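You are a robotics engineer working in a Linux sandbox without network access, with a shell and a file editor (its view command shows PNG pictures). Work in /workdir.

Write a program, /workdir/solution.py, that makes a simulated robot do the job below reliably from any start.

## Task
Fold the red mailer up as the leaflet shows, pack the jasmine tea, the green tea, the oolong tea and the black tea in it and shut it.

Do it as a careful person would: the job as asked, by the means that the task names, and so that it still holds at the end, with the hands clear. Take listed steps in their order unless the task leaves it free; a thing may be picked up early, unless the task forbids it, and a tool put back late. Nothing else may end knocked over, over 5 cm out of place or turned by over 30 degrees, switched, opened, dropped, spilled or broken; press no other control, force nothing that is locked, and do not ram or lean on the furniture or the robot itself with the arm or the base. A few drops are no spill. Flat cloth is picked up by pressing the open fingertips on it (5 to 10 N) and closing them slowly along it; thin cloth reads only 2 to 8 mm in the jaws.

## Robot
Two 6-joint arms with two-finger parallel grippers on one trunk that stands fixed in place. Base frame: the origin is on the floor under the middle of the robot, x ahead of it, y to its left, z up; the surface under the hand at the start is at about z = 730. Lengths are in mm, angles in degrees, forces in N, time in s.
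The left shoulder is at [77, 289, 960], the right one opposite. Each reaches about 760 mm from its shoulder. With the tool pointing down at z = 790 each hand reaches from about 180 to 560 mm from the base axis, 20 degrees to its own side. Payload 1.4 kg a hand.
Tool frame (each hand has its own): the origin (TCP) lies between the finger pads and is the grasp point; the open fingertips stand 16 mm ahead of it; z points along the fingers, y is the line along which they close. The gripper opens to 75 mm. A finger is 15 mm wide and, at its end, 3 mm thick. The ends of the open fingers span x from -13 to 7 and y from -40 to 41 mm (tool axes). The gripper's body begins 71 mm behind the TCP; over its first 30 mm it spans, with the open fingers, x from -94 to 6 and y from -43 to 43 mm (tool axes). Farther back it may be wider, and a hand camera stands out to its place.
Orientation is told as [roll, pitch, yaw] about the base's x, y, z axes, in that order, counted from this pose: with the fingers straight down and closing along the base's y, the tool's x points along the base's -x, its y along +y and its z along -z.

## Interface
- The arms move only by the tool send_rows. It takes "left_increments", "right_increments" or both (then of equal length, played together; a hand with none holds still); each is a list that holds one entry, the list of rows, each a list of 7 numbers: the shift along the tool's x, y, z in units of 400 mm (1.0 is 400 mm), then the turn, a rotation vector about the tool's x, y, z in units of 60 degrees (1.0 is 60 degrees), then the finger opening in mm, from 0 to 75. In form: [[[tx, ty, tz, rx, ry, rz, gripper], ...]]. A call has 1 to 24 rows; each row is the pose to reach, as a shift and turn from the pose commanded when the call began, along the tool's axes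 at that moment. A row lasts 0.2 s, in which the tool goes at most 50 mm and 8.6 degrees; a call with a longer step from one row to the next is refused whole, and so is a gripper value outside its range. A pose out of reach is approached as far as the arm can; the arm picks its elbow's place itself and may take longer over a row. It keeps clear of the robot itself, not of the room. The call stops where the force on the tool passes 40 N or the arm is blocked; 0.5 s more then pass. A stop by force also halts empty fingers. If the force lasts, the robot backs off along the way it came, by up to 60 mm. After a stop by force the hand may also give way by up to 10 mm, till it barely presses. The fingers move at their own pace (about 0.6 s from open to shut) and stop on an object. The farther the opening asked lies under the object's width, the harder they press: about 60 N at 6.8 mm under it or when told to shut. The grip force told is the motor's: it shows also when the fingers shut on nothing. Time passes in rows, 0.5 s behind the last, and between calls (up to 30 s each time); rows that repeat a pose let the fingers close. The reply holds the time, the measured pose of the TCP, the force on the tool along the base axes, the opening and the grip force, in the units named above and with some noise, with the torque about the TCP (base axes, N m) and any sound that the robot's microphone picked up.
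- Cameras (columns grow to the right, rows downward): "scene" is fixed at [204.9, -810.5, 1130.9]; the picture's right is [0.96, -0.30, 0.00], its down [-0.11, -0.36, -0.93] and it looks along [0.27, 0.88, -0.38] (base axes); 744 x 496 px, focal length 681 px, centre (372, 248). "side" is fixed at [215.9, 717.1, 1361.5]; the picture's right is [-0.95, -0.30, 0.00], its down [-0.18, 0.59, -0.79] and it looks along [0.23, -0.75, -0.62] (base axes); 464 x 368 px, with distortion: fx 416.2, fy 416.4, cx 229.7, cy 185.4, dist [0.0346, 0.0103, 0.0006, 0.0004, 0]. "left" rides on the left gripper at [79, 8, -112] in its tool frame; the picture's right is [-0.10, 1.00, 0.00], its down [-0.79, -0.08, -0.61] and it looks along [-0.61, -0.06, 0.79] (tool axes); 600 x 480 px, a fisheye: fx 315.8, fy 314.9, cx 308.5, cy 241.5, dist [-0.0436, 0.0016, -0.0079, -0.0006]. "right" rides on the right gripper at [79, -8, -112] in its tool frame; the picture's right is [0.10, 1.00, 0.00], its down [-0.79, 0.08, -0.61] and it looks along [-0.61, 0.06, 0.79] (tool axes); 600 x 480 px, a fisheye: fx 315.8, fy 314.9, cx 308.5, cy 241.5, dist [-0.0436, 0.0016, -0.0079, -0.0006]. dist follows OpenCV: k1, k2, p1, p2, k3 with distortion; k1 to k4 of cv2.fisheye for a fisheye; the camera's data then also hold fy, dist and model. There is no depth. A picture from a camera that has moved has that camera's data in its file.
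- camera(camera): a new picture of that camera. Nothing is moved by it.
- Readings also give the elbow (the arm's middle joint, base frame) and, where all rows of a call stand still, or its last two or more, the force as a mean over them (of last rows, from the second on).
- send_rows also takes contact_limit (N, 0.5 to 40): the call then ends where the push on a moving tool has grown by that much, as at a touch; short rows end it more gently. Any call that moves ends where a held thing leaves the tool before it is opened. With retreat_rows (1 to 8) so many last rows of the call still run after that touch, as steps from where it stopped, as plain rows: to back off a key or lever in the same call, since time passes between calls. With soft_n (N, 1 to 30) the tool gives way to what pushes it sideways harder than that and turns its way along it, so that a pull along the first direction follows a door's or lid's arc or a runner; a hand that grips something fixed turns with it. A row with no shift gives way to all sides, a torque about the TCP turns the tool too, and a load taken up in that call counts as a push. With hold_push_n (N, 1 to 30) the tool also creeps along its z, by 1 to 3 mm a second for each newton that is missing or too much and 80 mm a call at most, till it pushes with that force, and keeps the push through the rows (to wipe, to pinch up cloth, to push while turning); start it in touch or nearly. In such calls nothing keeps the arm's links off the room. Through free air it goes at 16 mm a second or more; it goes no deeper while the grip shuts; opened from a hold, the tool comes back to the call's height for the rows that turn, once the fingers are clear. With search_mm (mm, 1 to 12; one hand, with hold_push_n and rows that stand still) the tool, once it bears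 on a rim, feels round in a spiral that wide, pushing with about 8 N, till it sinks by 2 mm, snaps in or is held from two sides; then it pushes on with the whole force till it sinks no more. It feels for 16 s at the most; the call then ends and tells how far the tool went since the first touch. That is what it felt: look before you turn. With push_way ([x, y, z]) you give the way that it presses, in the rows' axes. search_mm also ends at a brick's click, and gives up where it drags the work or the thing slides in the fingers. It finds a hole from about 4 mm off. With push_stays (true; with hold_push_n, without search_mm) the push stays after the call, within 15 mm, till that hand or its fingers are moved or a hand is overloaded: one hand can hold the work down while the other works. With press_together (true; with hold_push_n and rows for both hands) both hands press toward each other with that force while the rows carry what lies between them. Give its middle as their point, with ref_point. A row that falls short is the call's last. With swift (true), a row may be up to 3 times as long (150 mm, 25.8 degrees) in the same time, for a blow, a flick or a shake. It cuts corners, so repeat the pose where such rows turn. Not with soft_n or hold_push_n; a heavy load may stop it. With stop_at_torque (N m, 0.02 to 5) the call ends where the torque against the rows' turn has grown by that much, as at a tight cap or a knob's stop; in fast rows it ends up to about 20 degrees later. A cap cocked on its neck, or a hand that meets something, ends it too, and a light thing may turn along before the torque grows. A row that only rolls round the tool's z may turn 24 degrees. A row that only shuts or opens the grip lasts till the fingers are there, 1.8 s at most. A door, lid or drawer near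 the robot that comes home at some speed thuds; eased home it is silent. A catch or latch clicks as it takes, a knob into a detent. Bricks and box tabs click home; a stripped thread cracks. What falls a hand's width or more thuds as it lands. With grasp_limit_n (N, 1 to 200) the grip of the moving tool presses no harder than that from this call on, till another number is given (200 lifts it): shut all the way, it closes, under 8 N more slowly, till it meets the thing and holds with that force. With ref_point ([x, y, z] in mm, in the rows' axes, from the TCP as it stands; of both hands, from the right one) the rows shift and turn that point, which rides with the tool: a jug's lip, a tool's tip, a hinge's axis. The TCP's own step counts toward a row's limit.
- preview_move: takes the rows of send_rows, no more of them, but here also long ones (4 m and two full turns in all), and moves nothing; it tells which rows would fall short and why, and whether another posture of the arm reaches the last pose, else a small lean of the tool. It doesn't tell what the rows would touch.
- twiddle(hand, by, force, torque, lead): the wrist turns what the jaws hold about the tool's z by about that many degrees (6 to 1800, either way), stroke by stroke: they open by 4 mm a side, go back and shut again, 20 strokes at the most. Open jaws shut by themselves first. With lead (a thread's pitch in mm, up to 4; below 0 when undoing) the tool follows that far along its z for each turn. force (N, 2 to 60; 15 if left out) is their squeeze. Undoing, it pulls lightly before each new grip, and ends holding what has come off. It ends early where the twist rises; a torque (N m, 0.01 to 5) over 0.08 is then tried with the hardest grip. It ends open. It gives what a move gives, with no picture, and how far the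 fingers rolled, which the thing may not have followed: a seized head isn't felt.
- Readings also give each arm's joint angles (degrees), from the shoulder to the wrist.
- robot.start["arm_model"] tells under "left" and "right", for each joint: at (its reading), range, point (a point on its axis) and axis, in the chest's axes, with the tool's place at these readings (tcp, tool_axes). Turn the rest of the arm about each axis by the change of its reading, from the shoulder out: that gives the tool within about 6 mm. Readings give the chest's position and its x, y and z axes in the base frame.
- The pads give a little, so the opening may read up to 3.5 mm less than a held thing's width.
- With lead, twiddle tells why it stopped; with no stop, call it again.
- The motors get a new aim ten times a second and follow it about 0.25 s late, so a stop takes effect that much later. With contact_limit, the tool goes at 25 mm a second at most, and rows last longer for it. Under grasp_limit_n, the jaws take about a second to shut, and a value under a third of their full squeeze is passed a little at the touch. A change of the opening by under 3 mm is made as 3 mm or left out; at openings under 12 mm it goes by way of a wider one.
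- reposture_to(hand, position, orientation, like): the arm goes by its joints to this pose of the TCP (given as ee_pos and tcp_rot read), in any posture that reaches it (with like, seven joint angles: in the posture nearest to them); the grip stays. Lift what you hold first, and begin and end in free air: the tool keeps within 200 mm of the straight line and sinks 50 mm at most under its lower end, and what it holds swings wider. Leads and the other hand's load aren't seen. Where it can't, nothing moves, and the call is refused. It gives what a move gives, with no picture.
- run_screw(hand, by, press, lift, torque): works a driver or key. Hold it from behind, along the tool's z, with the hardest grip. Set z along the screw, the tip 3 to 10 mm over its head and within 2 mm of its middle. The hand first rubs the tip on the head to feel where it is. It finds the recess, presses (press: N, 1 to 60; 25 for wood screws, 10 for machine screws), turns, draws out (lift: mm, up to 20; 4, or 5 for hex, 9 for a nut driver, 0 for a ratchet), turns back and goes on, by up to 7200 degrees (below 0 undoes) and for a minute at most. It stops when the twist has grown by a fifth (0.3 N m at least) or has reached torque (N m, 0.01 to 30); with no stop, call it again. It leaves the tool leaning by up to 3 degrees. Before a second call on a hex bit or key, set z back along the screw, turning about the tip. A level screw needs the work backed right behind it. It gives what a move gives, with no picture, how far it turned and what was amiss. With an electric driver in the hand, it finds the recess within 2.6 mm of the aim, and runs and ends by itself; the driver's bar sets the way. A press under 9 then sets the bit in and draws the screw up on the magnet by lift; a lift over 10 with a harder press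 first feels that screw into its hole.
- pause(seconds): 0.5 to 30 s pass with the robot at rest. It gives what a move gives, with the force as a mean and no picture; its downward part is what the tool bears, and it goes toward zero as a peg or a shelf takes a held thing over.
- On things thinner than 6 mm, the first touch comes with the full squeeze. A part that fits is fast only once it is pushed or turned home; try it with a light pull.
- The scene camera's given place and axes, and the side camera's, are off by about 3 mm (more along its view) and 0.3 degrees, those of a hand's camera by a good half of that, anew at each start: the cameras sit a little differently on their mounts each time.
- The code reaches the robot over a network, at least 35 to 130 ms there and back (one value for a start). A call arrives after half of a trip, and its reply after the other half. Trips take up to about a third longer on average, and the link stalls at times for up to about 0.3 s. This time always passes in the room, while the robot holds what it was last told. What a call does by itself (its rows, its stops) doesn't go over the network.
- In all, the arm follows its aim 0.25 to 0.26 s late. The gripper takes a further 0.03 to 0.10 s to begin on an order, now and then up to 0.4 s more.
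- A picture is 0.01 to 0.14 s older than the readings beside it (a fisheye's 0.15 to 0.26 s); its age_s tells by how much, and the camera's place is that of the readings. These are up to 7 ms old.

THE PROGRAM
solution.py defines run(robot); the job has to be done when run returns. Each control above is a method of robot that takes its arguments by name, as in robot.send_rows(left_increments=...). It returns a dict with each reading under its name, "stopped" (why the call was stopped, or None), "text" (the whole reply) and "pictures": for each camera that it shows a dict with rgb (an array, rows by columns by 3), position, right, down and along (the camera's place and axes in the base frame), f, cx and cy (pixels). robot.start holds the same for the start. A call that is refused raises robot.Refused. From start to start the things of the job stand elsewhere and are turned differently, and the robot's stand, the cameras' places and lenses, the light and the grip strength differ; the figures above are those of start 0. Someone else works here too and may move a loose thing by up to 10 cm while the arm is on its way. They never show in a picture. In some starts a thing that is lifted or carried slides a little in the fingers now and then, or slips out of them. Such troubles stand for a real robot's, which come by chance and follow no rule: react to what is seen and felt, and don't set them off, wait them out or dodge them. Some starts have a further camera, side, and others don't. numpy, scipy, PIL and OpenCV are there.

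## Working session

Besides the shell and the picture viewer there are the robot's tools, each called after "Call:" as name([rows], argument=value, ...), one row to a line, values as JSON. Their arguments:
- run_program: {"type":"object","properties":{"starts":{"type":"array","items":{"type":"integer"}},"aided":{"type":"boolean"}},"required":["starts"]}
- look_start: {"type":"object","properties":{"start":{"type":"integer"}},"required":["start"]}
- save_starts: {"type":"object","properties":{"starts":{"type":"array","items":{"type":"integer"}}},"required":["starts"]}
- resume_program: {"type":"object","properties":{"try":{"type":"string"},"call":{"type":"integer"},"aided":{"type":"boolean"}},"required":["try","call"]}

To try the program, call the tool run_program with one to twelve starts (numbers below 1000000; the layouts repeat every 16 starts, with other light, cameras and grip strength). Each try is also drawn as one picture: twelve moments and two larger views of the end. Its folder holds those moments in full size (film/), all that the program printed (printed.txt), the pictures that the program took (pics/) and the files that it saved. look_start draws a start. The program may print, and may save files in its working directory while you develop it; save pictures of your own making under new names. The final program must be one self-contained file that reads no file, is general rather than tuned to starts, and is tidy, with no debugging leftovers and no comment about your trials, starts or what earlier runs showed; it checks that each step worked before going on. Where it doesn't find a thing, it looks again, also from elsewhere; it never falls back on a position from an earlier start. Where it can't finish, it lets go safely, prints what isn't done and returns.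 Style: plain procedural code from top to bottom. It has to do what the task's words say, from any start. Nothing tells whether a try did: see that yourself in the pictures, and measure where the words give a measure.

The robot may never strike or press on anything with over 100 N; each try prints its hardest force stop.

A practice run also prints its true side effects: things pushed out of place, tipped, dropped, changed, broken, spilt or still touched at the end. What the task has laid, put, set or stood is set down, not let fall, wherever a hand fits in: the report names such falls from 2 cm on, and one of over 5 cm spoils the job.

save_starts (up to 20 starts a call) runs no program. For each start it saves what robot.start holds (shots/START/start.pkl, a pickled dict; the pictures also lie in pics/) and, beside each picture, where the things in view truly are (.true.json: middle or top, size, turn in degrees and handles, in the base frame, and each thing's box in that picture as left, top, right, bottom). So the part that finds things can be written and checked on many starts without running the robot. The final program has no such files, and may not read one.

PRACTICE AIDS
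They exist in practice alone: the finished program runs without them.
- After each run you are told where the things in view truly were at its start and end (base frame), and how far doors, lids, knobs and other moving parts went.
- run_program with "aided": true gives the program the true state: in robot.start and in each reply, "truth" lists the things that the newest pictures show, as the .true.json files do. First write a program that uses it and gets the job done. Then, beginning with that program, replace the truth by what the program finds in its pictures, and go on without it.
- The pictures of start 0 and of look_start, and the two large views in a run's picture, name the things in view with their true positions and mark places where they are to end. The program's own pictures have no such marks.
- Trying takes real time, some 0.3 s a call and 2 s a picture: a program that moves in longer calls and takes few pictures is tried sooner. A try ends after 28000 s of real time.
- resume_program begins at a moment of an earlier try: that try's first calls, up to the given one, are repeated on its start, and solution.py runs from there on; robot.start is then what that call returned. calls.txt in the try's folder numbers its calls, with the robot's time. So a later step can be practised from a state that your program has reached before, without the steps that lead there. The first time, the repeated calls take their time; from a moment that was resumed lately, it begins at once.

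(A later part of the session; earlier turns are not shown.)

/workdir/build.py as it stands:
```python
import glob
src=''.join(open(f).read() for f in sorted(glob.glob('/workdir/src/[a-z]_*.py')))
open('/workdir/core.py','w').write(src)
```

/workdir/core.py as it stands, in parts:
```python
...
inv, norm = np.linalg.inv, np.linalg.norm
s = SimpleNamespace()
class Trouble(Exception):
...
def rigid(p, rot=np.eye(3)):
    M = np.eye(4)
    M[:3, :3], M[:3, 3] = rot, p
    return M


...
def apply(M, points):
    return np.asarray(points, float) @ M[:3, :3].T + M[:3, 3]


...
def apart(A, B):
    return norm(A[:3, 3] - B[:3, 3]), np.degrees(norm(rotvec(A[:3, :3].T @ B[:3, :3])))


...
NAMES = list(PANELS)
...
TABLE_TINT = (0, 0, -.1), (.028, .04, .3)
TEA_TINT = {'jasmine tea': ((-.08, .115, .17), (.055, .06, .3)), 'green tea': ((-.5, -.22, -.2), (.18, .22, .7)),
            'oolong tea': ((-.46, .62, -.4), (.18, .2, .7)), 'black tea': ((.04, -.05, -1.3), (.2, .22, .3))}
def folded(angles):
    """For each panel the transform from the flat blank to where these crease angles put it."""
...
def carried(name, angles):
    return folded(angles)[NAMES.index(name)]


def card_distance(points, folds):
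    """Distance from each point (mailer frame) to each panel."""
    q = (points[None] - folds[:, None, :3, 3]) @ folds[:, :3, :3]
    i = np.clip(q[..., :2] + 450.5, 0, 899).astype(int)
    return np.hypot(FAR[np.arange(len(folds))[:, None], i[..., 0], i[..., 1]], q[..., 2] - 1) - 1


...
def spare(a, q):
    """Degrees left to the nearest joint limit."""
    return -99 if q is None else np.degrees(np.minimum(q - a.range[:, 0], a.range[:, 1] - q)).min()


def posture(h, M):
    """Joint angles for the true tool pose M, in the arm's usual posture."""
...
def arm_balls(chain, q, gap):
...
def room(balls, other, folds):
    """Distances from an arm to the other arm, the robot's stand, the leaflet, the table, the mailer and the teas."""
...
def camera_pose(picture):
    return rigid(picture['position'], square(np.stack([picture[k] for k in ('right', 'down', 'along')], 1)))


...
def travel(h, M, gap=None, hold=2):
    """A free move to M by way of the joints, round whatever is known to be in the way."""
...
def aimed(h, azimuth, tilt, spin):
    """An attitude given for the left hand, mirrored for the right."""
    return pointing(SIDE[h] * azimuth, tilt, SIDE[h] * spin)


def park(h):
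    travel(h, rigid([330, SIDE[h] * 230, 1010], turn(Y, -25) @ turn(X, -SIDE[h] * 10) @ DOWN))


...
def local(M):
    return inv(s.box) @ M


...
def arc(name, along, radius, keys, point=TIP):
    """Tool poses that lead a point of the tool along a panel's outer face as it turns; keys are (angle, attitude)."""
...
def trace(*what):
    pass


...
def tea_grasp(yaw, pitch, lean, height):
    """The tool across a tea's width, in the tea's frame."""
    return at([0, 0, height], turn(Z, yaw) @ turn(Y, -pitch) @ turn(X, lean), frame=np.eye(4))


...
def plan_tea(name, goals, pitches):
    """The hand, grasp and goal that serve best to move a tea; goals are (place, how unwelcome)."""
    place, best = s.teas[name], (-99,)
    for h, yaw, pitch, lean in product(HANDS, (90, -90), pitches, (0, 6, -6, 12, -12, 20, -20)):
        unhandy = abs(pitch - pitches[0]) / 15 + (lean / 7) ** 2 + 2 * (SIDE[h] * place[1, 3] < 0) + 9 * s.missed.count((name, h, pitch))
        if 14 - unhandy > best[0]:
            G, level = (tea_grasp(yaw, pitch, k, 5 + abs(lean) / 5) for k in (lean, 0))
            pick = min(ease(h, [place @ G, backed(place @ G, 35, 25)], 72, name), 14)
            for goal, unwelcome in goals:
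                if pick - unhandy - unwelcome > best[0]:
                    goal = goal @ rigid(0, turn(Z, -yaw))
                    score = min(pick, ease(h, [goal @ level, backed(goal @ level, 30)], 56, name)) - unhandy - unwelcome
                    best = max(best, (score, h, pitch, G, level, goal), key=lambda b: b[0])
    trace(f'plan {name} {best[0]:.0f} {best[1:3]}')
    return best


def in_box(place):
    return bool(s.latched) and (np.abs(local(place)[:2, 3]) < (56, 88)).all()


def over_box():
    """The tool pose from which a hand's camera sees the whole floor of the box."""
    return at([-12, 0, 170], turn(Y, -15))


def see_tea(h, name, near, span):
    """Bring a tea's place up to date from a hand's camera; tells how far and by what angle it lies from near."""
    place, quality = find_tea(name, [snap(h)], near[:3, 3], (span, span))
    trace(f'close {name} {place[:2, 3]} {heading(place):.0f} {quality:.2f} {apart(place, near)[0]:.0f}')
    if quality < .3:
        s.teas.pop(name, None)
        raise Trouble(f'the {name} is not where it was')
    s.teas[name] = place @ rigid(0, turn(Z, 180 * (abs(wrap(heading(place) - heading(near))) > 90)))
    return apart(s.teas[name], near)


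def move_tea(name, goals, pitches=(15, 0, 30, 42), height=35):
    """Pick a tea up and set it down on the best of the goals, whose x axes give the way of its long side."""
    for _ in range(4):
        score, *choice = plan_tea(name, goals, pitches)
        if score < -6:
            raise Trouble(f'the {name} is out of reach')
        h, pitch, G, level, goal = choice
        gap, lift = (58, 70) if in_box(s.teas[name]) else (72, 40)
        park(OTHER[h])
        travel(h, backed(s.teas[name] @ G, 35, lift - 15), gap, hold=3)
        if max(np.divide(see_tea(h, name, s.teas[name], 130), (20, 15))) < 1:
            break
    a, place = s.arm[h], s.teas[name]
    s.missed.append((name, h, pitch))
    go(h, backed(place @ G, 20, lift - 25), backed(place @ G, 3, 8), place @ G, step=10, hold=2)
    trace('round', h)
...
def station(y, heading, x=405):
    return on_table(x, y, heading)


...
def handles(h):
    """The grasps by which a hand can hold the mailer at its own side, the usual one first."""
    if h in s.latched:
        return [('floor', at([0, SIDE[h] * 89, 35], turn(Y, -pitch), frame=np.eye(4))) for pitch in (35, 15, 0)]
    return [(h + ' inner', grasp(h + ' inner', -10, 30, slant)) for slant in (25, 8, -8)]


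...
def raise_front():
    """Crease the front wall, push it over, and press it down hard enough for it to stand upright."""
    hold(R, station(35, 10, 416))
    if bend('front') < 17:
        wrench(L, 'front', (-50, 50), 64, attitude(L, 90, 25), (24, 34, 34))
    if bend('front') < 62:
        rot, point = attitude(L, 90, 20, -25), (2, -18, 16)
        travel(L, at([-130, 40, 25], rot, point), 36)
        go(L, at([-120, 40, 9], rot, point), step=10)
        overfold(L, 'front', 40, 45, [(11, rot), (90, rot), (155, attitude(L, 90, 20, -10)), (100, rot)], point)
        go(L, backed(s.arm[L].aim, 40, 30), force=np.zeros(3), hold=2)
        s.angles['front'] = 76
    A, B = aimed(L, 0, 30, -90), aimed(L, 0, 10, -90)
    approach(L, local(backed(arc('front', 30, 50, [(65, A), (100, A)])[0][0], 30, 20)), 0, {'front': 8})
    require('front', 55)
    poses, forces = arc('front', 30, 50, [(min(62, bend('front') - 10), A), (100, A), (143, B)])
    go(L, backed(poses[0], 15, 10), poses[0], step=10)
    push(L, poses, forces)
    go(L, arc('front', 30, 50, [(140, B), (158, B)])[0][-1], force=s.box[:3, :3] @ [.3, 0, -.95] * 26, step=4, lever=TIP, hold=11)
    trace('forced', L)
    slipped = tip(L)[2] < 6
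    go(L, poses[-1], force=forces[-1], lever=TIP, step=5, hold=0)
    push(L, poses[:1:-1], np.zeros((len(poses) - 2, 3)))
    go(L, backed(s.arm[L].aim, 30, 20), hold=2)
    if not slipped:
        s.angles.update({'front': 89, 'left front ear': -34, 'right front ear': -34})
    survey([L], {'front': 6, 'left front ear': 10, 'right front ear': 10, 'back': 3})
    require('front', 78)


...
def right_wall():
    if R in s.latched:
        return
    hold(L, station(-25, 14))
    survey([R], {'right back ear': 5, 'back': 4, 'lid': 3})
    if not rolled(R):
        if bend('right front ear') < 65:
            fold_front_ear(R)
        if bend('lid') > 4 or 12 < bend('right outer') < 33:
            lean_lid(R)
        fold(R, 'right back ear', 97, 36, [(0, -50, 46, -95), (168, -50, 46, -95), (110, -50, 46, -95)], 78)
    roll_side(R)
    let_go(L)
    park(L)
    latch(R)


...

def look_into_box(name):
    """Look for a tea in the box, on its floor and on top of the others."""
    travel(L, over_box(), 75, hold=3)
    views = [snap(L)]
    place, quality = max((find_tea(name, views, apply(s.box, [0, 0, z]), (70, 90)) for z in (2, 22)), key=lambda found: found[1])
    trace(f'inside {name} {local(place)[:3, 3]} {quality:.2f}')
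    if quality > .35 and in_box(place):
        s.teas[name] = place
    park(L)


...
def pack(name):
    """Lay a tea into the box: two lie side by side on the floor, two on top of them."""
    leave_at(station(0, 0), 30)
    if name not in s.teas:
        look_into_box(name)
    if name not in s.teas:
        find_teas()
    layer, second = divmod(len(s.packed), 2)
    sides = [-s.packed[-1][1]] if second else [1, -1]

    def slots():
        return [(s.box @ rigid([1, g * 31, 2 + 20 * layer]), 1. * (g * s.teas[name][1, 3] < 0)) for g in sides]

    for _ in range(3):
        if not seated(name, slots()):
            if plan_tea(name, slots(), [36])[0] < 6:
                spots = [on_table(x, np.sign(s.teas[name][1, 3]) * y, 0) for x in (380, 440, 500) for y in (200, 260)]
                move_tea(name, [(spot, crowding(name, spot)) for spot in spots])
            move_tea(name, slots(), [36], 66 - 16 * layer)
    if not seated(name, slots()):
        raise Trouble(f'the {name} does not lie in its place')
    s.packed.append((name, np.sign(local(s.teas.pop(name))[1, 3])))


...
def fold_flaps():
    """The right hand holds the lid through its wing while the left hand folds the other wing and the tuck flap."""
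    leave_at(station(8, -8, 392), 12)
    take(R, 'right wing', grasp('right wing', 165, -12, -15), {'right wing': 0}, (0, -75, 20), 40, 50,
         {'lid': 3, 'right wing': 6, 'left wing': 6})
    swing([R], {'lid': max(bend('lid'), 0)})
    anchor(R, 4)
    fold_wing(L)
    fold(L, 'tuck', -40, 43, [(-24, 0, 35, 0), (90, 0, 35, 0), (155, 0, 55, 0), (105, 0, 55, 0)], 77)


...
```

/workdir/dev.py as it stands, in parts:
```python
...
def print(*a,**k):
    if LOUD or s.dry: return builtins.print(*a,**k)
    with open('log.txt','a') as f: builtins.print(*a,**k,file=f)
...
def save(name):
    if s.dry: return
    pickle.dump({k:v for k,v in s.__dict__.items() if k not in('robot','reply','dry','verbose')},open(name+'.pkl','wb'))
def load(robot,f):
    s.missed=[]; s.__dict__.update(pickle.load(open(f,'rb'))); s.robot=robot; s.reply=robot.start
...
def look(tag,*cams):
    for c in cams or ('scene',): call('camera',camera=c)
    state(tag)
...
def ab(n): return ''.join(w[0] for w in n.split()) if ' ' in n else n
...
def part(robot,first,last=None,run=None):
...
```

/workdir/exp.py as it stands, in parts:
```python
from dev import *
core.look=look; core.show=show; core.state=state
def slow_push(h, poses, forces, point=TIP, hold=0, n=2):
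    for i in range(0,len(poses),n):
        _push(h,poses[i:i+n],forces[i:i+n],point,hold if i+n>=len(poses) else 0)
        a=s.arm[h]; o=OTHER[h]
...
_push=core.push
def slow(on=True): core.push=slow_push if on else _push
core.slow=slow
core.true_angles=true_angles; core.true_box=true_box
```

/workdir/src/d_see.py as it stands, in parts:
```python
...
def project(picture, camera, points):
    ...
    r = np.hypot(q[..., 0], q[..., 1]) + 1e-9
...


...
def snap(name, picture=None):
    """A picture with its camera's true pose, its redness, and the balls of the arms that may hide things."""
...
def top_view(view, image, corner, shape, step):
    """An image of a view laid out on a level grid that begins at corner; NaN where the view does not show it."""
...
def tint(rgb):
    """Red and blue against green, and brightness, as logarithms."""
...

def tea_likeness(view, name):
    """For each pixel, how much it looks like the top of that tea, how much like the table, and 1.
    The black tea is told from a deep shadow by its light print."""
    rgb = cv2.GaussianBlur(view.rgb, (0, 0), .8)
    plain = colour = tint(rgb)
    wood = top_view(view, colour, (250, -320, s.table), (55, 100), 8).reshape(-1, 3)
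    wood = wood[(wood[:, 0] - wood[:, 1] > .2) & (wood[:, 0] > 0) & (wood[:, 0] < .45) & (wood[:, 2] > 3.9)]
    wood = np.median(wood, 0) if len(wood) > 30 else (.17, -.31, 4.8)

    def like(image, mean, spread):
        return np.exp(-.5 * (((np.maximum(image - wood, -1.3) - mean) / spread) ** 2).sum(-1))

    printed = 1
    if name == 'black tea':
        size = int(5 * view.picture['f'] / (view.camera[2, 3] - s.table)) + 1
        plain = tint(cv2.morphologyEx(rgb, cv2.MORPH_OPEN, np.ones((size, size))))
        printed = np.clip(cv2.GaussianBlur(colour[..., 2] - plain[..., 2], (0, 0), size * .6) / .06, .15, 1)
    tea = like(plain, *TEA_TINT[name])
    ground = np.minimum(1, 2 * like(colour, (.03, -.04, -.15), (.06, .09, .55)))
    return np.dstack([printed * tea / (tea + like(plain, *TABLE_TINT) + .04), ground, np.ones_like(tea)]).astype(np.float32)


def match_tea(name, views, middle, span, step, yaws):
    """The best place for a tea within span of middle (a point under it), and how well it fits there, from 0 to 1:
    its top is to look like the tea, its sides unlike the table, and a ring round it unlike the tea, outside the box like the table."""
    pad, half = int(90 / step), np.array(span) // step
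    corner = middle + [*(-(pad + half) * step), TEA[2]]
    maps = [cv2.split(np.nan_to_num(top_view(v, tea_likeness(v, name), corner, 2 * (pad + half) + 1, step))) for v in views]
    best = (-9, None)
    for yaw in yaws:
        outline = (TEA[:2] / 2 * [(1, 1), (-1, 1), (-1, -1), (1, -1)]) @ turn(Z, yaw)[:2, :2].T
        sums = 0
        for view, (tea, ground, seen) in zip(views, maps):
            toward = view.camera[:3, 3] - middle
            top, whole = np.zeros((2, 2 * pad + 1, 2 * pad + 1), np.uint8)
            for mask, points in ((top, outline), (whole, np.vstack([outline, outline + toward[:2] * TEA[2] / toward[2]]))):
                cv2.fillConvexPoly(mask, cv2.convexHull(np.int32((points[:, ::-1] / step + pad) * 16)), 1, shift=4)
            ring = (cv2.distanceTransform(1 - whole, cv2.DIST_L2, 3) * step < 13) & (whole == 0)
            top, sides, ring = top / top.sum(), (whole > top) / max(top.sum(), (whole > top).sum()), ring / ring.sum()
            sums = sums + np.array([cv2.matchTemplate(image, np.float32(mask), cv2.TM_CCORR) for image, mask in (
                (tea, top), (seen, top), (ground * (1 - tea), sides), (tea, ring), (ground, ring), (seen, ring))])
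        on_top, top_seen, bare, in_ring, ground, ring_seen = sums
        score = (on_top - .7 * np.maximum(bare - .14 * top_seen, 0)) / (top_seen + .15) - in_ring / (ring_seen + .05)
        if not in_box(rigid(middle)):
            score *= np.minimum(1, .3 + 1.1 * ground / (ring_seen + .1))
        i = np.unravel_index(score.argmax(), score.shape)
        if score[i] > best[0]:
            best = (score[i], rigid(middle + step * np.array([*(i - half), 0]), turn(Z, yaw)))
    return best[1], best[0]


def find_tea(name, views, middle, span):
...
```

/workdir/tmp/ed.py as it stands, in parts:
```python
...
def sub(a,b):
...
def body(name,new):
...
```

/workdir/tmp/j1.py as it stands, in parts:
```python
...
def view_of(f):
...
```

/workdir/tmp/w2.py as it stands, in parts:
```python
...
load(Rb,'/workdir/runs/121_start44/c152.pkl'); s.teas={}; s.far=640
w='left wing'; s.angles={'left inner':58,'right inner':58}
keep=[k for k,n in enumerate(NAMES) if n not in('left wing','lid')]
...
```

```bash
cd /workdir/runs; sed 's/  r[a-z]*=.*//; s/  l[a-z]*=.*//' 125_start47/log.txt | cut -c1-220; echo; grep -A22 '## right_ears' 121_start49/log.txt | cut -c1-250;  grep -A22 '## right_ears' 121_start41/log.txt | cut -c1-250
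```

```text
## pack jasmine tea call 534 t 796.0 real 1018
  sv 538 off [-8.  1.] 0.2 moved 1 0 q 0.89 1s 
took r [  0.1 -88.4  35.1] g 7.4 40.6 F [-0.6, 1.1, 0.6]  T 408 -26 16
swung r [ -1.1 -90.1  33.1] g 7.4 40.5 F [-3.6, -4.5, 3.3]  T 412 -2 1
  sv 552 off [-8. -0.] -0.0 moved 3 1 q 0.88 1s lid 1/0
plan jasmine tea 7 ('left', 36) T 412 -2 1
plan jasmine tea 7 ('left', 36) T 412 -2 1
close jasmine tea [362.  337.1] 99 0.72 1 T 412 -2 1
round l [-41.3 339.2   9. ] g 72.0 0.0 F [-10.9, -2.0, 17.2]  T 412 -2 1
tea l [-34.1 339.7   7.9] g 48.3 6.5 F [-4.3, -1.0, 4.7]  T 412 -2 1
  off 561 left [ 3.  13.8 -7.5 -7.  -1.7  0.2] [-0.5, 0.2, -0.1] []
  ! 561 stopped in row 8 (left hand): the held thing left the tool; the commanded pose is now the measured one
TROUBLE the move ended early: stopped in row 8 (left hand): the held thing left the tool; the commanded pose is now the measured one [('pack', 1851), ('move_tea', 1370), ('approach', 1034), ('travel', 576), ('follow', 50
  sv 579 off [-6.  0.] -0.3 moved 2 0 q 0.93 2s lid 1/0 tuck 0/0 lw 13/12 rw 0/0
inside jasmine tea [-79.8  14.9   2. ] 0.00 T 412 -2 1
jasmine tea [394. 275.] 105 0.37 T 412 -2 1
green tea [ 419. -399.] 92 0.80 T 412 -2 1
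oolong tea [467. 367.] 99 0.47 T 412 -2 1
black tea [ 617. -374.] 24 0.46 T 412 -2 1
jasmine tea [394. 275.] 106 0.41 T 412 -2 1
oolong tea [469. 367.] 99 0.59 T 412 -2 1
black tea [ 616. -374.] 24 0.44 T 412 -2 1
jasmine tea [395. 276.] 106 0.52 T 412 -2 1
black tea [ 616. -374.] 24 0.39 T 412 -2 1
plan jasmine tea 14 ('left', 36) T 412 -2 1
plan jasmine tea 14 ('left', 36) T 412 -2 1
close jasmine tea [396. 275.] 105 0.72 1 T 412 -2 1
round l [ -8.3 277.8   3.8] g 72.0 0.1 F [-3.9, -1.2, 3.0]  T 412 -2 1
tea l [ -7.5 278.6   4.7] g 45.3 7.1 F [-0.2, -0.1, -0.4]  T 412 -2 1
  sv 609 off [-6.  0.] -0.1 moved 0 0 q 0.92 0s 
above l [-14.7  36.8  87.4] g 45.3 7.2 F [-1.1, 0.7, 0.7]  T 412 -2 1
down l [ 2.8 29.3 10.4] g 45.3 7.3 F [-1.3, 2.6, 6.4]  T 412 -2 1
close jasmine tea [409.9  27. ] 91 0.16 4 T 412 -2 1
TROUBLE the jasmine tea is not where it was [('pack', 1851), ('move_tea', 1383), ('see_tea', 1340)] T 412 -2 1
  sv 632 off [-7.  0.] -0.3 moved 1 0 q 0.90 2s lid 1/0 tuck 1/0 lw 13/12 rw 1/0
inside jasmine tea [ 5.4 29.9  2. ] 0.18 T 412 -2 1
jasmine tea [ 690. -191.] 136 0.22 T 412 -2 1
green tea [ 419. -399.] 90 0.80 T 412 -2 1
oolong tea [467. 367.] 99 0.48 T 412 -2 1
black tea [ 616. -374.] 24 0.46 T 412 -2 1
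jasmine tea [410.  31.] 90 0.33 T 412 -2 1
oolong tea [468. 367.] 99 0.60 T 412 -2 1
black tea [ 616. -374.] 24 0.44 T 412 -2 1
jasmine tea [410.  30.] 90 0.35 T 412 -2 1
black tea [ 616. -373.] 24 0.39 T 412 -2 1
## pack green tea call 651 t 990.1 real 1183
plan green tea 14 ('right', 36) T 412 -2 1
plan green tea 14 ('right', 36) T 412 -2 1
close green tea [ 423. -401.] 88 0.64 4 T 412 -2 1
round r [   6.3 -399.     4.9] g 72.0 0.0 F [-8.7, 2.7, 8.8]  T 412 -2 1
tea r [  12.8 -399.8    5.2] g 45.3 12.2 F [-3.3, 2.0, 4.3]  T 412 -2 1
  sv 663 off [-7. -1.] -0.3 moved 1 0 q 0.90 0s 
above r [-15.8 -34.5  85. ] g 45.3 12.5 F [-1.4, -0.8, 1.6]  T 412 -2 1
down r [  0.4 -32.1   5.1] g 45.3 12.3 F [-2.0, -2.5, 4.7]  T 412 -2 1
close green tea [403.7 -33.8] 92 0.79 3 T 412 -2 1
## pack oolong tea call 669 t 1022.0 real 1210
plan oolong tea 14 ('left', 36) T 412 -2 1
plan oolong tea 14 ('left', 36) T 412 -2 1
close oolong tea [468. 367.] 99 0.78 0 T 412 -2 1
round l [ 66.1 366.8   4.8] g 72.0 0.0 F [-4.5, -0.7, 3.0]  T 412 -2 1
tea l [ 68.  370.1   6.2] g 45.1 12.7 F [-3.4, -1.7, 0.8]  T 412 -2 1
  sv 682 off [-6. -0.] 0.0 moved 1 0 q 0.90 0s 
above l [-11.9  32.5  85.9] g 45.1 12.7 F [-0.2, 0.0, 1.6]  T 412 -2 1
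down l [-0.3 29.9 27. ] g 45.1 13.3 F [-1.2, 0.4, 4.9]  T 412 -2 1
close oolong tea [403.9  26.9] 90 0.78 4 T 412 -2 1
END T 412 -2 1
real 1238 clock 1054.8 calls 690

## right_ears call 301 t 450.1 real 696
swung r [   1.5 -175.1   24.6] g 1.8 35.4 F [5.9, -2.6, 1.6]  T 437 1 8  lfe=91 front=80 rfe=-30 ri=59 rbe=-2 back=50
  sv 308 off [-8.  2.] -0.9 moved 10 3 q 0.85 1s li 57/56
took l [-12.6 171.   25.8] g 1.8 35.6 F [-0.6, -1.6, 0.0]  T 438 0 8  lfe=91 li=56 lbe=86 rfe=-30 ri=59 rbe=-1
swung l [-11.2 167.6  24.3] g 1.8 35.6 F [-4.8, -2.7, 3.4]  T 431 23 -14  lfe=91 li=55 front=80 lbe=86 ri=59 lw=15 back=50
  sv 321 off [-8. -2.] -0.0 moved 7 1 q 0.94 1s front 87/80 back 49/50
over r [ 62.  -81.8  45.6] g 0.0 7.8 F [1.7, -6.2, 4.7]  T 430 32 -15 3 lfe=91 lo=3 lt=-1 li=57 rt=1 ri=63 rbe=66 rw=52 back=78
  sv 334 off [-5. -1.] -0.2 moved 8 1 q 0.85 1s back 67/78? rbe 32/31 rw 0/23
over r [ 36.9 -78.9  41.8] g 0.0 7.5 F [-0.8, -2.2, -1.9]  T 430 31 -15  lfe=91 li=56 ri=55 rbe=112 rw=23 back=63
  sv 346 off [-8. -5.] 0.1 moved 4 0 q 0.88 1s back 61/63? rbe 62/59 rw 0/23
over r [-48.7 -52.8  25.3] g 0.0 7.7 F [-3.9, -4.5, 2.1]  T 430 31 -15  lfe=91 li=56 front=73 lbe=86 rfe=162 rbe=59
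  sv 363 off [-8. -4.] 0.1 moved 1 0 q 0.88 1s front 74/73? rfe 94/88 rw 23/23?
over r [-55.3 -42.   46.3] g 0.0 7.6 F [-5.3, -4.7, 1.0]  T 430 31 -15 1 lfe=91 li=58 front=92 lbe=86 rfe=88 rbe=59
## left_wall call 370 t 549.6 real 856
swung l [ -9.  171.7  25.3] g 1.8 35.7 F [5.5, 0.6, 0.0]  T 418 36 -12  lfe=91 li=57 front=91 lbe=86 rw=23 lw=15 back=63
  sv 376 off [-8. -4.] 0.1 moved 5 0 q 0.95 1s front 91/91 back 62/63 rbe 62/59?
  sv 380 off [-8. -4.] 0.3 moved 0 0 q 0.87 1s 
  off 382 right [ 0.6 -1.9 -0.5 -0.3 -0.4  0.4] [-0.2, 0.2, 0.3] ['grasp_limit_n']
  ! 382 stopped in row 3 (right hand): the arm was blocked; the commanded pose is now the measured one
TROUBLE the move ended early: stopped in row 3 (right hand): the arm was blocked; the commanded pose is now the measured one [('left_wall', 1789), ('take', 1191), ('grip', 989), ('go', 515), ('follow', 505), ('play', 495), ('send', 39), ('send', 445)
  sv 402 off [-6. -1.] -0.7 moved 8 0 q 0.94 4s front 92/90 back 58/60 lid 1/-1 tuck 2/0 lfe 92/91 lbe 86/86 lo 0/1 li 56/56 lw 15/15 rfe 87/88 rbe 58/59 ro 1/0 ri 52/55 rw 27/27
  sv 406 off [-6. -3.] -0.7 moved 2 0 q 0.91 1s li 56/56
took l [-10.  173.   26.2] g 1.6 36.4 F [-1.7, 0.8, -0.6]  T 420 42 -11  lfe=91 li=57 front=90 lbe=86 rfe=88 lw=15 back=60
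## right_ears call 304 t 451.4 real 705
swung r [   1.6 -175.3   23.9] g 1.8 33.2 F [5.8, -3.3, 1.0]  T 428 2 8  lfe=91 front=81 ri=59 back=51 rfe=-34 rbe=-1
  sv 311 off [ 0. -1.] 0.0 moved 10 2 q 0.81 1s lbe 102/86 li 61/56
took l [-10.3 170.5  26.9] g 1.8 34.1 F [3.5, 0.0, -0.1]  T 429 2 8  lfe=91 li=59 lbe=86 ri=59 rfe=-34 rbe=-1
swung l [-11.  169.9  25.7] g 1.8 33.5 F [-5.6, -1.5, 3.4]  T 419 29 -15  lfe=91 li=60 front=81 lbe=86 ri=59 back=51 lw=12
  sv 324 off [ 3. -0.] 0.2 moved 2 0 q 0.89 1s back 49/51 lbe 102/86
over r [ 58.8 -87.9  46.6] g 0.0 15.0 F [-1.0, -8.6, -2.7]  T 417 31 -15 6 lfe=91 li=60 lo=6 lbe=86 ri=64 rt=1 rbe=68 rw=3
  sv 337 off [2. 5.] 0.0 moved 6 1 q 0.86 1s back 66/51? lbe 102/86 rbe 35/42
over r [ 38.  -76.6  44.2] g 0.0 15.3 F [1.1, 1.5, 0.0]  T 416 30 -16  lfe=91 li=60 ri=60 back=61 rbe=117 rw=1
  sv 349 off [3. 1.] 0.3 moved 4 0 q 0.91 1s back 58/61? lbe 102/86 rbe 60/62
over r [-51.6 -53.9  28.9] g 0.0 14.8 F [-5.2, -3.7, 2.6]  T 416 30 -15  lfe=91 li=60 front=75 lbe=86 rfe=166 rbe=62
  sv 366 off [2. 0.] -0.4 moved 1 0 q 0.84 1s front 75/75? lbe 102/86 rfe 91/90
over r [-54.5 -36.9  45. ] g 0.0 15.3 F [1.2, 6.5, -2.8]  T 417 30 -15  lfe=91 li=60 front=92 lbe=86 back=60 rfe=90 rbe=62
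## left_wall call 373 t 547.8 real 863
swung l [ -9.7 168.9  26. ] g 1.8 34.4 F [5.5, -0.8, 0.6]  T 408 36 -12  lfe=91 li=60 front=91 lbe=86 back=60 rfe=90 lw=12
  sv 379 off [3. 1.] -0.0 moved 3 0 q 0.92 1s front 83/91 back 58/60 lbe 102/86 rbe 61/62?
  sv 383 off [3. 1.] 0.2 moved 0 0 q 0.76 0s lbe 102/86
took r [  49.2 -105.4   43.3] g 1.8 33.5 F [4.3, 1.3, 0.1]  T 408 36 -12 1 lfe=91 li=62 lo=-3 ri=60 rfe=90 rbe=61 rw=1
swung r [  35.6 -106.2   38.2] g 1.8 33.5 F [2.1, 1.0, 4.1]  T 407 36 -12  lfe=91 li=60 lo=-1 ri=60 rfe=90 rbe=61 rw=1
swung l [-15.6 156.7  56.7] g 1.8 34.3 F [0.4, 1.4, -4.4]  T 406 35 -11 2 lfe=91 li=55 lo=18 ri=60 rfe=90 ro=1 rbe=62 rw=1
swung l [-16.9 134.7  78.5] g 1.8 33.5 F [0.0, 1.8, -4.0]  T 405 35 -10 2 lfe=91 li=48 lo=41 ri=60 rfe=90 ro=1 rbe=62 rw=1
swung l [-13.5  89.7  92.8] g 1.8 33.6 F [-3.9, 6.2, 0.7]  T 407 35 -11  lfe=91 lt=-2 li=30 lo=80 ri=60 rfe=90 rbe=61 rw=1
swung l [-11.6 131.3  77.1] g 1.8 34.3 F [4.9, -2.2, -0.5]  T 408 35 -12  lfe=91 lt=-1 li=50 lo=46 ri=60 rfe=90 rbe=60 rw=1
```

```bash
cd /workdir/runs/125_start47; ls pics | grep left.png | tr '\n' ' '; cd /workdir/tmp; cat > j4.py <<'E'
from j1 import *
d='/workdir/runs/125_start47'; load(Rb,d+'/c651.pkl'); ims=[]
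np.set_printoptions(precision=2)
for f in sorted(glob.glob(d+'/pics/*_left.png')+glob.glob(d+'/pics/*_right.png')):
    v=view_of(f)
    if v is None or norm(local(v.camera)[:3,3]-[-121,0,274])>20: continue
    name='jasmine tea'; lk=core.tea_likeness(v,name); a=v.picture['rgb'].copy(); b=np.uint8(lk*[255,255,0])
    px=np.int32(project(v.picture,v.camera,apply(s.box,[(5,30,22)])))[0]
    wood=top_view(v,tint(v.rgb),(250,-320,s.table),(55,100),8).reshape(-1,3); wood=wood[(wood[:,0]-wood[:,1]>.2)&(wood[:,0]>0)&(wood[:,0]<.45)&(wood[:,2]>3.9)]
    print(f[-25:],np.median(tint(v.rgb)[px[1]-8:px[1]+8,px[0]-8:px[0]+8].reshape(-1,3),0)-np.median(wood,0),np.median(wood,0))
    ims.append(np.vstack([a[0:260,150:470],b[0:260,150:470]]))
Image.fromarray(np.hstack(ims)).save('m.png')
E
python j4.py
```

```text
604_left.png 608_left.png 622_left.png 624_left.png 635_left.png 641_left.png 645_left.png 649_left.png 654_left.png 664_left.png 670_left.png 677_left.png 679_left.png 689_left.png 695_left.png 699_left.png 703_left.png 728_left.png 738_left.png 744_left.png 745_left.png start47/pics/635_left.png [ 1.08 -0.09 -1.34] [ 0.14 -0.26  4.74]
start47/pics/670_left.png [0.01 0.03 0.02] [ 0.13 -0.25  4.88]
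start47/pics/689_left.png [0.01 0.04 0.05] [ 0.14 -0.25  4.82]
tart47/pics/725_right.png [-0.01  0.03  0.11] [ 0.12 -0.21  4.78]
start47/pics/744_left.png [-0.42  0.64 -0.66] [ 0.13 -0.24  4.96]
start47/pics/745_left.png [-0.46  0.64 -0.65] [ 0.13 -0.24  4.95]
```

View /workdir/tmp/m.png

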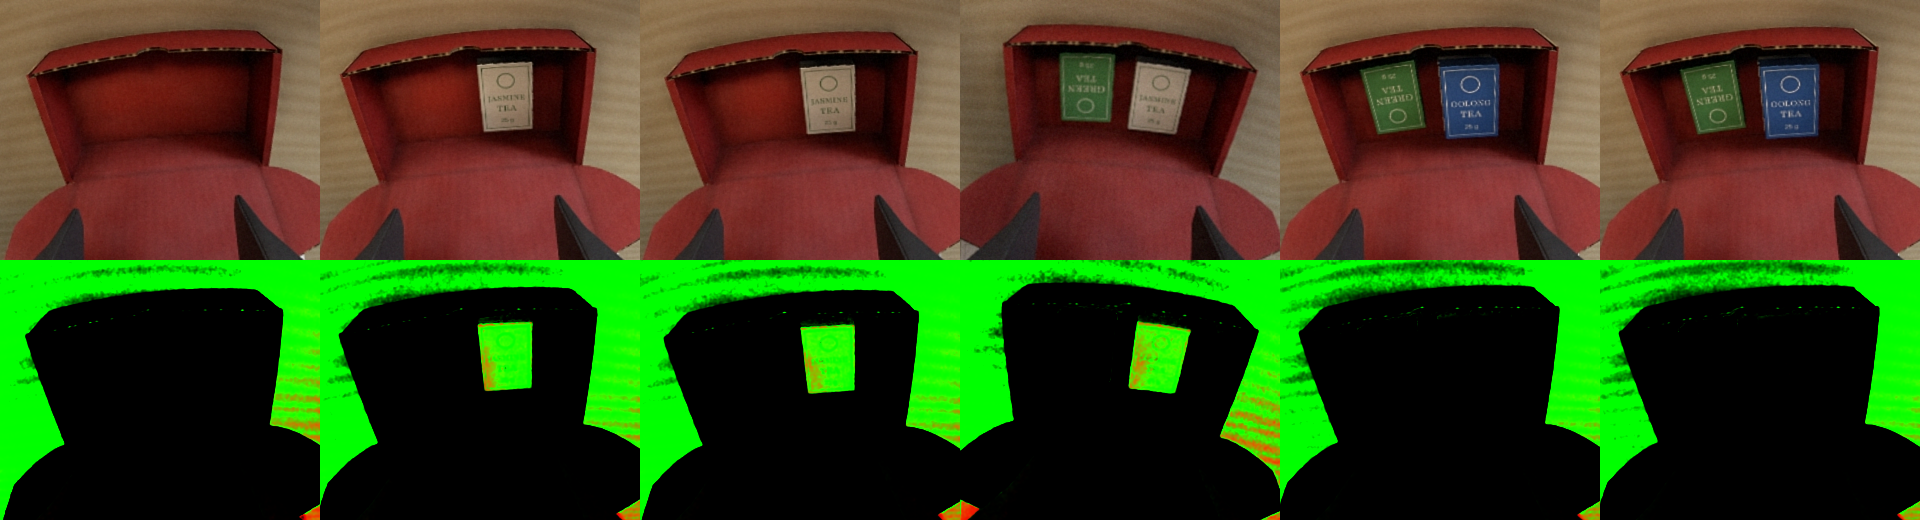

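```bash
cd /workdir/tmp; cat > e3.py <<'E'
from ed import *
sub("def tea_likeness(view, name):","def tea_likeness(view, name, inside):")
sub("""    The black tea is told from a deep shadow by its light print.\"\"\"""","""    The black tea is told from a deep shadow by its light print. Inside the box the light is redder and there is no table.\"\"\"""")
sub("""    wood = np.median(wood, 0) if len(wood) > 30 else (.17, -.31, 4.8)
""","""    wood = (np.median(wood, 0) if len(wood) > 30 else (.17, -.31, 4.8)) + inside * np.array([.06, -.05, -.1])
""")
sub("""    tea = like(plain, *TEA_TINT[name])
    ground = np.minimum(1, 2 * like(colour, (.03, -.04, -.15), (.06, .09, .55)))
    return np.dstack([printed * tea / (tea + like(plain, *TABLE_TINT) + .04), ground, np.ones_like(tea)]).astype(np.float32)
""","""    tea, table = like(plain, *TEA_TINT[name]), like(plain, *TABLE_TINT) * (not inside)
    ground = np.minimum(1, 2 * like(colour, (.03, -.04, -.15), (.06, .09, .55))) * (not inside)
    return np.dstack([printed * tea / (tea + table + .04), ground, np.ones_like(tea)]).astype(np.float32)
""")
sub("    pad, half = int(90 / step), np.array(span) // step\n","    pad, half, inside = int(90 / step), np.array(span) // step, in_box(rigid(middle))\n")
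sub("tea_likeness(v, name), corner","tea_likeness(v, name, inside), corner")
sub("        if not in_box(rigid(middle)):","        if not inside:")
sub("tea_grasp(yaw, pitch, k, 5 + abs(lean) / 5)","tea_grasp(yaw, pitch, k, 6 + abs(lean) / 3.5)")
sub("gap, lift = (58, 70) if in_box(s.teas[name]) else (72, 40)","gap, lift = (58, 70) if in_box(s.teas[name]) else (72 - .6 * apart(G, level)[1], 40)")
sub("if plan_tea(name, slots(), [36])[0] < 6:","if plan_tea(name, slots(), [36])[0] < 9 and not in_box(s.teas[name]):")
E
python e3.py; cd ..; python build.py; cd tmp; cat > j5.py <<'E'
from j1 import *
res={}
for d in sorted(glob.glob('/workdir/runs/11[67]_start*')+glob.glob('/workdir/runs/12[15]_start*')):
    t=open(d+'/log.txt').read(); heads=list(re.finditer(r'## (pack )?(\w+ ?\w*) call (\d+)',t))
    packs=[(m,n) for m,n in zip(heads,heads[1:]) if m[1]]
    if not packs: continue
    load(Rb,f'{d}/c{packs[-1][1][3]}.pkl'); fs=[]
    for f in sorted(glob.glob(d+'/pics/*_left.json')+glob.glob(d+'/pics/*_right.json')):
        k=int(f.split('/')[-1].split('_')[0])
        if k<int(packs[0][0][3]): continue
        C=local(camera_pose(json.load(open(f))))
        if min(norm(C[:3,3]-p) for p in ([-109,0,214],[-121,0,274]))<32: fs.append(f[:-5]+'.png')
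    for f in fs:
        v=view_of(f); out=[]
        for name in TEA_TINT:
            place,q=max((core.find_tea(name,[v],apply(s.box,[0,0,z]),(70,90)) for z in (2,22)),key=lambda x:x[1])
            out.append('%.2f'%q+('' if in_box(place) else 'x')+('^' if place[2,3]>s.table+10 else ''))
        print(f.split('runs/')[1][:11],*out,end=' | ')
    print()
E
time python j5.py | head -30
```

```text
116_start16 0.71 0.26 0.10 0.09 | 116_start16 0.79 0.79 0.08 0.07 | 116_start16 0.00x^ 0.79 0.75^ 0.12 | 116_start16 0.00x^ 0.14 0.81^ 0.73^ | 
116_start17 0.74 0.27 0.18 0.16 | 116_start17 0.72 0.77 0.17 0.15 | 116_start17 0.02x 0.79 0.75^ 0.15 | 116_start17 0.04x^ 0.19 0.75^ 0.72^ | 
116_start18 0.74 0.28 0.12 0.09 | 116_start18 0.78 0.80 0.10 0.08 | 116_start18 0.00x^ 0.80 0.79^ 0.14 | 116_start18 0.00x 0.16 0.81^ 0.70^ | 
116_start19 0.68 0.27 0.14 0.11 | 116_start19 0.74 0.79 0.13 0.08^ | 116_start19 0.01x 0.79 0.74^ 0.11 | 116_start19 0.01x^ 0.13 0.78^ 0.72^ | 
116_start20 0.64 0.26 0.17 0.10 | 116_start20 0.66 0.79 0.16 0.09^ | 116_start20 0.02x 0.79 0.74^ 0.08 | 116_start20 0.05x^ 0.15 0.75^ 0.72^ | 
116_start21 0.70 0.25 0.19 0.09 | 116_start21 0.71 0.76 0.19 0.09 | 116_start21 0.04x^ 0.79 0.72^ 0.15 | 116_start21 0.02x^ 0.16^ 0.74^ 0.71^ | 
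116_start22 0.73 0.28 0.14 0.12 | 116_start22 0.76 0.78 0.13 0.13 | 116_start22 0.02x^ 0.77 0.73^ 0.12 | 116_start22 0.01x^ 0.11 0.76^ 0.74^ | 
116_start23 0.74 0.27 0.18 0.11 | 116_start23 0.72 0.79 0.18 0.11 | 116_start23 0.15x 0.80 0.77^ 0.08 | 116_start23 0.20x 0.13 0.77^ 0.73^ | 
116_start25 0.77 0.29 0.13 0.12 | 116_start25 0.79 0.78 0.11 0.08 | 116_start25 0.01x 0.79 0.76^ 0.07 | 116_start25 0.00x^ 0.17 0.78^ 0.68^ | 
116_start26 0.68 0.25 0.15 0.07^ | 116_start26 0.70 0.79 0.17 0.11 | 116_start26 0.03x 0.79 0.78^ 0.06x | 116_start26 0.02x^ 0.22 0.79^ 0.72 | 
117_start28 0.74 0.28 0.14 0.11 | 117_start28 0.76 0.79 0.12 0.09^ | 117_start28 0.01x 0.79 0.76^ 0.11 | 117_start28 0.01x^ 0.09 0.77^ 0.72^ | 
117_start29 0.74 0.29 0.12 0.07 | 117_start29 0.77 0.79 0.10 0.09 | 117_start29 0.01x 0.79 0.79^ 0.07 | 117_start29 0.00x 0.20 0.80^ 0.75 | 
117_start30 0.71 0.20 0.08 0.09 | 117_start30 0.71 0.21 0.08 0.10 | 117_start30 0.76 0.78 0.08 0.09^ | 117_start30 0.00x 0.78 0.77^ 0.15 | 117_start30 0.00x 0.08 0.79^ 0.69^ | 
117_start31 0.72 0.24 0.09 0.11 | 117_start31 0.75 0.78 0.10 0.08 | 117_start31 0.01x^ 0.78 0.76^ 0.11 | 117_start31 0.01x^ 0.12 0.76^ 0.72^ | 
117_start32 0.73 0.23 0.07 0.09 | 117_start32 0.74 0.78 0.05 0.09 | 117_start32 0.00x^ 0.79 0.78^ 0.12 | 117_start32 0.00x 0.09 0.79^ 0.69^ | 
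117_start34 0.76 0.29 0.08 0.14 | 117_start34 0.80 0.80 0.07 0.10 | 117_start34 0.01x^ 0.79 0.78^ 0.10 | 117_start34 0.00x 0.16 0.80^ 0.71^ | 
117_start36 0.78 0.29 0.09 0.09 | 117_start36 0.76 0.29 0.10 0.17 | 117_start36 0.79 0.80 0.08 0.15 | 117_start36 0.02x 0.80 0.78^ 0.10 | 117_start36 0.00x 0.10 0.79^ 0.74^ | 
117_start38 0.72 0.28 0.14 0.09 | 117_start38 0.77 0.79 0.11 0.10 | 117_start38 0.00x 0.79 0.72^ 0.11 | 117_start38 0.01x^ 0.12 0.79^ 0.72^ | 
117_start39 0.73 0.27 0.11 0.07^ | 117_start39 0.75 0.79 0.12 0.07 | 117_start39 0.09x 0.80 0.78^ 0.04x^ | 117_start39 0.27x 0.09 0.77^ 0.75^ | 
121_start40 0.73 0.24 0.12 0.13 | 121_start40 0.76 0.74 0.12 0.13^ | 121_start40 0.01x 0.78 0.74^ 0.11 | 121_start40 0.00x 0.07 0.77^ 0.72^ | 
121_start41 0.70 0.26 0.20 0.10 | 121_start41 0.73 0.80 0.17 0.10 | 121_start41 0.02x 0.80 0.71^ 0.11 | 121_start41 0.02x 0.15^ 0.80^ 0.75^ | 
121_start43 0.63 0.23 0.20 0.11 | 121_start43 0.67 0.77 0.18 0.05x | 121_start43 0.11x 0.76 0.74^ 0.08 | 121_start43 0.06x 0.77 0.77^ 0.08 | 121_start43 0.04x^ 0.18 0.80^ 0.72^ | 
121_start46 0.71 0.26 0.18 0.10 | 121_start46 0.74 0.79 0.15 0.12^ | 121_start46 0.02x 0.76 0.75 0.06x^ | 121_start46 0.01x 0.09 0.78^ 0.68^ | 
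121_start48 0.72 0.25 0.17 0.14 | 121_start48 0.71 0.77 0.18 0.14 | 121_start48 0.03x 0.78 0.75^ 0.09 | 121_start48 0.03x^ 0.19 0.77^ 0.72 | 
121_start51 0.72 0.26 0.10 0.10 | 121_start51 0.75 0.79 0.13 0.09 | 121_start51 0.01x 0.79 0.74^ 0.13 | 121_start51 0.01x^ 0.16 0.73^ 0.70^ | 
125_start47 0.00x 0.02x 0.00x 0.02 | 125_start47 0.74 0.22 0.03 0.09^ | 125_start47 0.76 0.22 0.04 0.13 | 125_start47 0.78 0.79 0.04 0.13 | 125_start47 0.00x 0.79 0.79^ 0.08^ | 125_start47 0.00x 0.79 0.79^ 0.09^ | 
real	4m44.726s
user	5m30.682s
sys	0m20.765s
```

```bash
cd /workdir/runs; for d in 117_start3[0-5] 121_start4[016789] 121_start51; do echo $d $(grep -A3 '## left_ears' $d/log.txt | grep -o 'back[ =][0-9/]*' | tr '\n' ' ') '|' $(grep -A6 '## right_ears' $d/log.txt | grep -o 'back[ =][0-9/]*' | tr '\n' ' ') '|' $(grep -A8 '## right_ears' $d/log.txt | grep -m1 '^over' | grep -o 'r[bw]e*=[0-9]*' | tr '\n' ' '); done; grep -A12 '## left_ears' 121_start49/log.txt | cut -c1-200
```

```text
117_start30 back=63 back 61/63 | back=50 back=50 back 48/50 back=56 | rbe=119
117_start31 back=64 back 62/64 | back=51 back=51 back 49/51 back=56 | rbe=120
117_start32 back=64 back 63/64 | back=50 back=50 back 48/50 back=58 | rbe=116
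117_start33 back=61 back 61/61 | back=49 back=49 back 48/49 back=55 | rbe=120
117_start34 back=64 back 64/64 | back=49 back=49 back 48/49 back=55 | rbe=117
117_start35 back=59 back 58/59 | back=47 back=47 back 45/47 back=52 | rbe=118
121_start40 back=63 back 61/63 | back=50 back=50 back 47/50 back=55 | rbe=118 rw=1
121_start41 back=63 back 62/63 | back=51 back=51 back 49/51 | rbe=68 rw=3
121_start46 back=63 back 60/63 | back=50 back=50 back 46/50 back=54 | rbe=120
121_start47 back=65 back 65/65 back=65 | back=51 back=51 back 51/51 back=57 | rbe=119
121_start48 back=63 back 61/63 | back=50 back=50 back 48/50 back=52 | rbe=123
121_start49 back=65 back 64/65 | back=50 back=50 back 49/50 back=78 | rbe=66 rw=52
121_start51 back=62 back 61/62 | back=50 back=50 back 49/50 back=57 | rbe=117
## left_ears call 262 t 394.0 real 608
swung r [  -2.2 -166.7   22.4] g 1.8 35.6 F [-6.2, 1.7, 4.1]  T 426 -3 19  front=90 rfe=-33 ri=57 rbe=-2 lw=15 back=65
  sv 268 off [-7.  2.] -0.4 moved 7 1 q 0.93 1s back 64/65
over l [-46.9  53.5  26.9] g 0.0 36.8 F [-2.1, 2.3, 0.5]  T 427 -3 19  lfe=168 li=56 front=80 rfe=-33 ri=57 rbe=-2
  sv 285 off [-5.  3.] -0.9 moved 4 0 q 0.88 1s front 80/80? lfe 90/91
over l [62.7 56.  33.1] g 0.0 37.2 F [-1.8, 3.0, 1.8]  T 427 -4 19  lfe=91 lbe=158 rfe=-33 ri=57 rbe=-2 lw=15 back=50
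  sv 301 off [-8.  1.] -0.7 moved 4 0 q 0.92 1s back 48/50? lbe 86/86
## right_ears call 301 t 450.1 real 696
swung r [   1.5 -175.1   24.6] g 1.8 35.4 F [5.9, -2.6, 1.6]  T 437 1 8  lfe=91 front=80 rfe=-30 ri=59 rbe=-2 back=50
  sv 308 off [-8.  2.] -0.9 moved 10 3 q 0.85 1s li 57/56
took l [-12.6 171.   25.8] g 1.8 35.6 F [-0.6, -1.6, 0.0]  T 438 0 8  lfe=91 li=56 lbe=86 rfe=-30 ri=59 rbe=-1
swung l [-11.2 167.6  24.3] g 1.8 35.6 F [-4.8, -2.7, 3.4]  T 431 23 -14  lfe=91 li=55 front=80 lbe=86 ri=59 lw=15 back=50
  sv 321 off [-8. -2.] -0.0 moved 7 1 q 0.94 1s front 87/80 back 49/50
```

```bash
cd /workdir/tmp; python - <<'E'
from ed import *
sub("""    if quality < .3:
        s.teas.pop(name, None)""","""    if quality < (.45 if in_box(near) else .3):
        s.teas.pop(name, None)""")
body('look_into_box','''
def look_into_box(name):
    """Look for a tea in the box: on its floor, or on top of the others."""
    travel(L, over_box(), 75, hold=3)
    place, quality = find_tea(name, [snap(L)], apply(s.box, [0, 0, 2 + 20 * (len(s.packed) > 1)]), (70, 90))
    trace(f'inside {name} {local(place)[:3, 3]} {quality:.2f}')
    if quality > .45 and in_box(place):
        s.teas[name] = place
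    park(L)
''')
E
cd ..; python build.py; cd tmp; cat > r1.py <<'E'
from audit import *
import itertools
load(Rb,'/workdir/runs/121_start49/c301.pkl'); s.teas={}; s.box=station(30,-15,420); h=R
base={**s.angles,'back':50,'right back ear':0,'right wing':0,'lid':0}
other=arm_balls(s.arm[L].true,posture(L,s.box@carried('left inner',base)@handles(L)[0][1]),2)
def chk(angle,att,along,r,back):
    ang={**base,'back':back,'right back ear':angle}; s.angles=dict(ang)
    M=arc('right back ear',along,r,[(angle,aimed(h,*att)),(angle+.1,aimed(h,*att))])[0][0]
    q=posture(h,M)
    if spare(s.arm[h],q)<0: return None
    b=arm_balls(s.arm[h].true,q,0); d=card_distance(apply(inv(s.box),b[:,:3]),folded(ang))-b[:,3]; rr=room(b,other,folded(ang))
    o={ab(n):d[NAMES.index(n)].min() for n in ('right wing','lid','back','right inner','right outer','front','right front ear')}
    o['ear']=d[NAMES.index('right back ear')][b[:,3]>3].min()+10
    o.update(marg=spare(s.arm[h],q),stand=rr['stand'],arm=rr['arm'],table=rr['table'],j3=np.degrees(q[2])-38)
    return o
def both(angle,att,along=87,r=36):
    os_=[chk(angle,att,along,r,b) for b in (48,57)]
    if None in os_: return None
    return {k:min(o[k] for o in os_) for k in os_[0]}
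def fmt(o): return o and {k:round(v) for k,v in o.items() if v<18}
for a,att in ((-20,(-90,45,10)),(30,(-75,45,10)),(60,(-65,45,10)),(90,(-55,45,10)),(112,(-45,45,10))):
    print(a,att,fmt(both(a,att)))
    res=[]
    for at_ in itertools.product((-105,-90,-75,-60,-45,-30),(30,38,45,55),(10,22,35,48,60)):
        o=both(a,at_)
        if o: res.append((round(min(o.values())),at_,fmt(o)))
    for r in sorted(res,key=lambda r:-r[0])[:6]: print('    ',r)
E
python r1.py
```

```text
-20 (-90, 45, 10) {'ear': 10, 'table': 13}
     (13, (-75, 30, 35), {'rw': 14, 'ri': 17, 'ear': 13, 'table': 13})
     (13, (-75, 38, 10), {'rw': 16, 'ear': 13, 'table': 13})
     (13, (-75, 38, 22), {'ri': 15, 'ear': 13, 'table': 13})
     (13, (-75, 45, 22), {'ri': 14, 'ear': 13, 'table': 13})
     (13, (-60, 30, 35), {'rw': 17, 'ri': 13, 'ear': 14, 'table': 13})
     (13, (-60, 30, 48), {'ri': 13, 'ear': 15, 'table': 13})
30 (-75, 45, 10) {'ri': 17, 'ear': 9}
     (11, (-75, 30, 60), {'ri': 14, 'ear': 11})
     (11, (-60, 45, 35), {'ri': 12, 'ear': 11})
     (11, (-30, 30, 10), {'ear': 11})
     (11, (-30, 30, 60), {'ear': 11})
     (11, (-30, 38, 10), {'ear': 11})
     (11, (-30, 38, 48), {'ear': 11})
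60 (-65, 45, 10) {'ear': 9}
     (14, (-105, 45, 48), {'rw': 16, 'ear': 14})
     (13, (-105, 45, 22), {'rw': 13, 'ear': 13})
     (13, (-105, 45, 35), {'rw': 18, 'ear': 13})
     (13, (-105, 55, 10), {'rw': 13, 'ri': 13, 'ear': 15})
     (13, (-90, 45, 48), {'ri': 13, 'ear': 13})
     (12, (-105, 38, 48), {'rw': 17, 'ear': 12})
90 (-55, 45, 10) {'ear': 15}
     (17, (-90, 38, 48), {'ri': 17, 'ear': 17})
     (16, (-75, 38, 35), {'ear': 16})
     (16, (-75, 38, 48), {'ear': 16})
     (16, (-75, 45, 22), {'rw': 16, 'ri': 17, 'ear': 18})
     (16, (-60, 45, 10), {'ear': 16})
     (16, (-60, 45, 22), {'ear': 16})
112 (-45, 45, 10) {}
     (20, (-60, 38, 48), {})
     (20, (-60, 45, 35), {})
     (20, (-45, 45, 10), {})
     (20, (-45, 45, 22), {})
     (20, (-45, 45, 35), {})
     (20, (-45, 45, 48), {})
```

```bash
cd /workdir; cat > solution.py <<'E'
import sys; sys.path.insert(0,'/workdir')
from exp import *
import exp
def sp(h,poses,forces,point=TIP,hold=0,n=2):
    exp.slow_push(h,poses,forces,point,hold,n=3); look('',  'scene',h)
def run(robot):
    s.keep=0; core.push=sp; core.fold_front_ear=lambda h:None; core.right_front=lambda h:None; part(robot,'right_ears','right_ears')
E
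```

```text
(no output)
```

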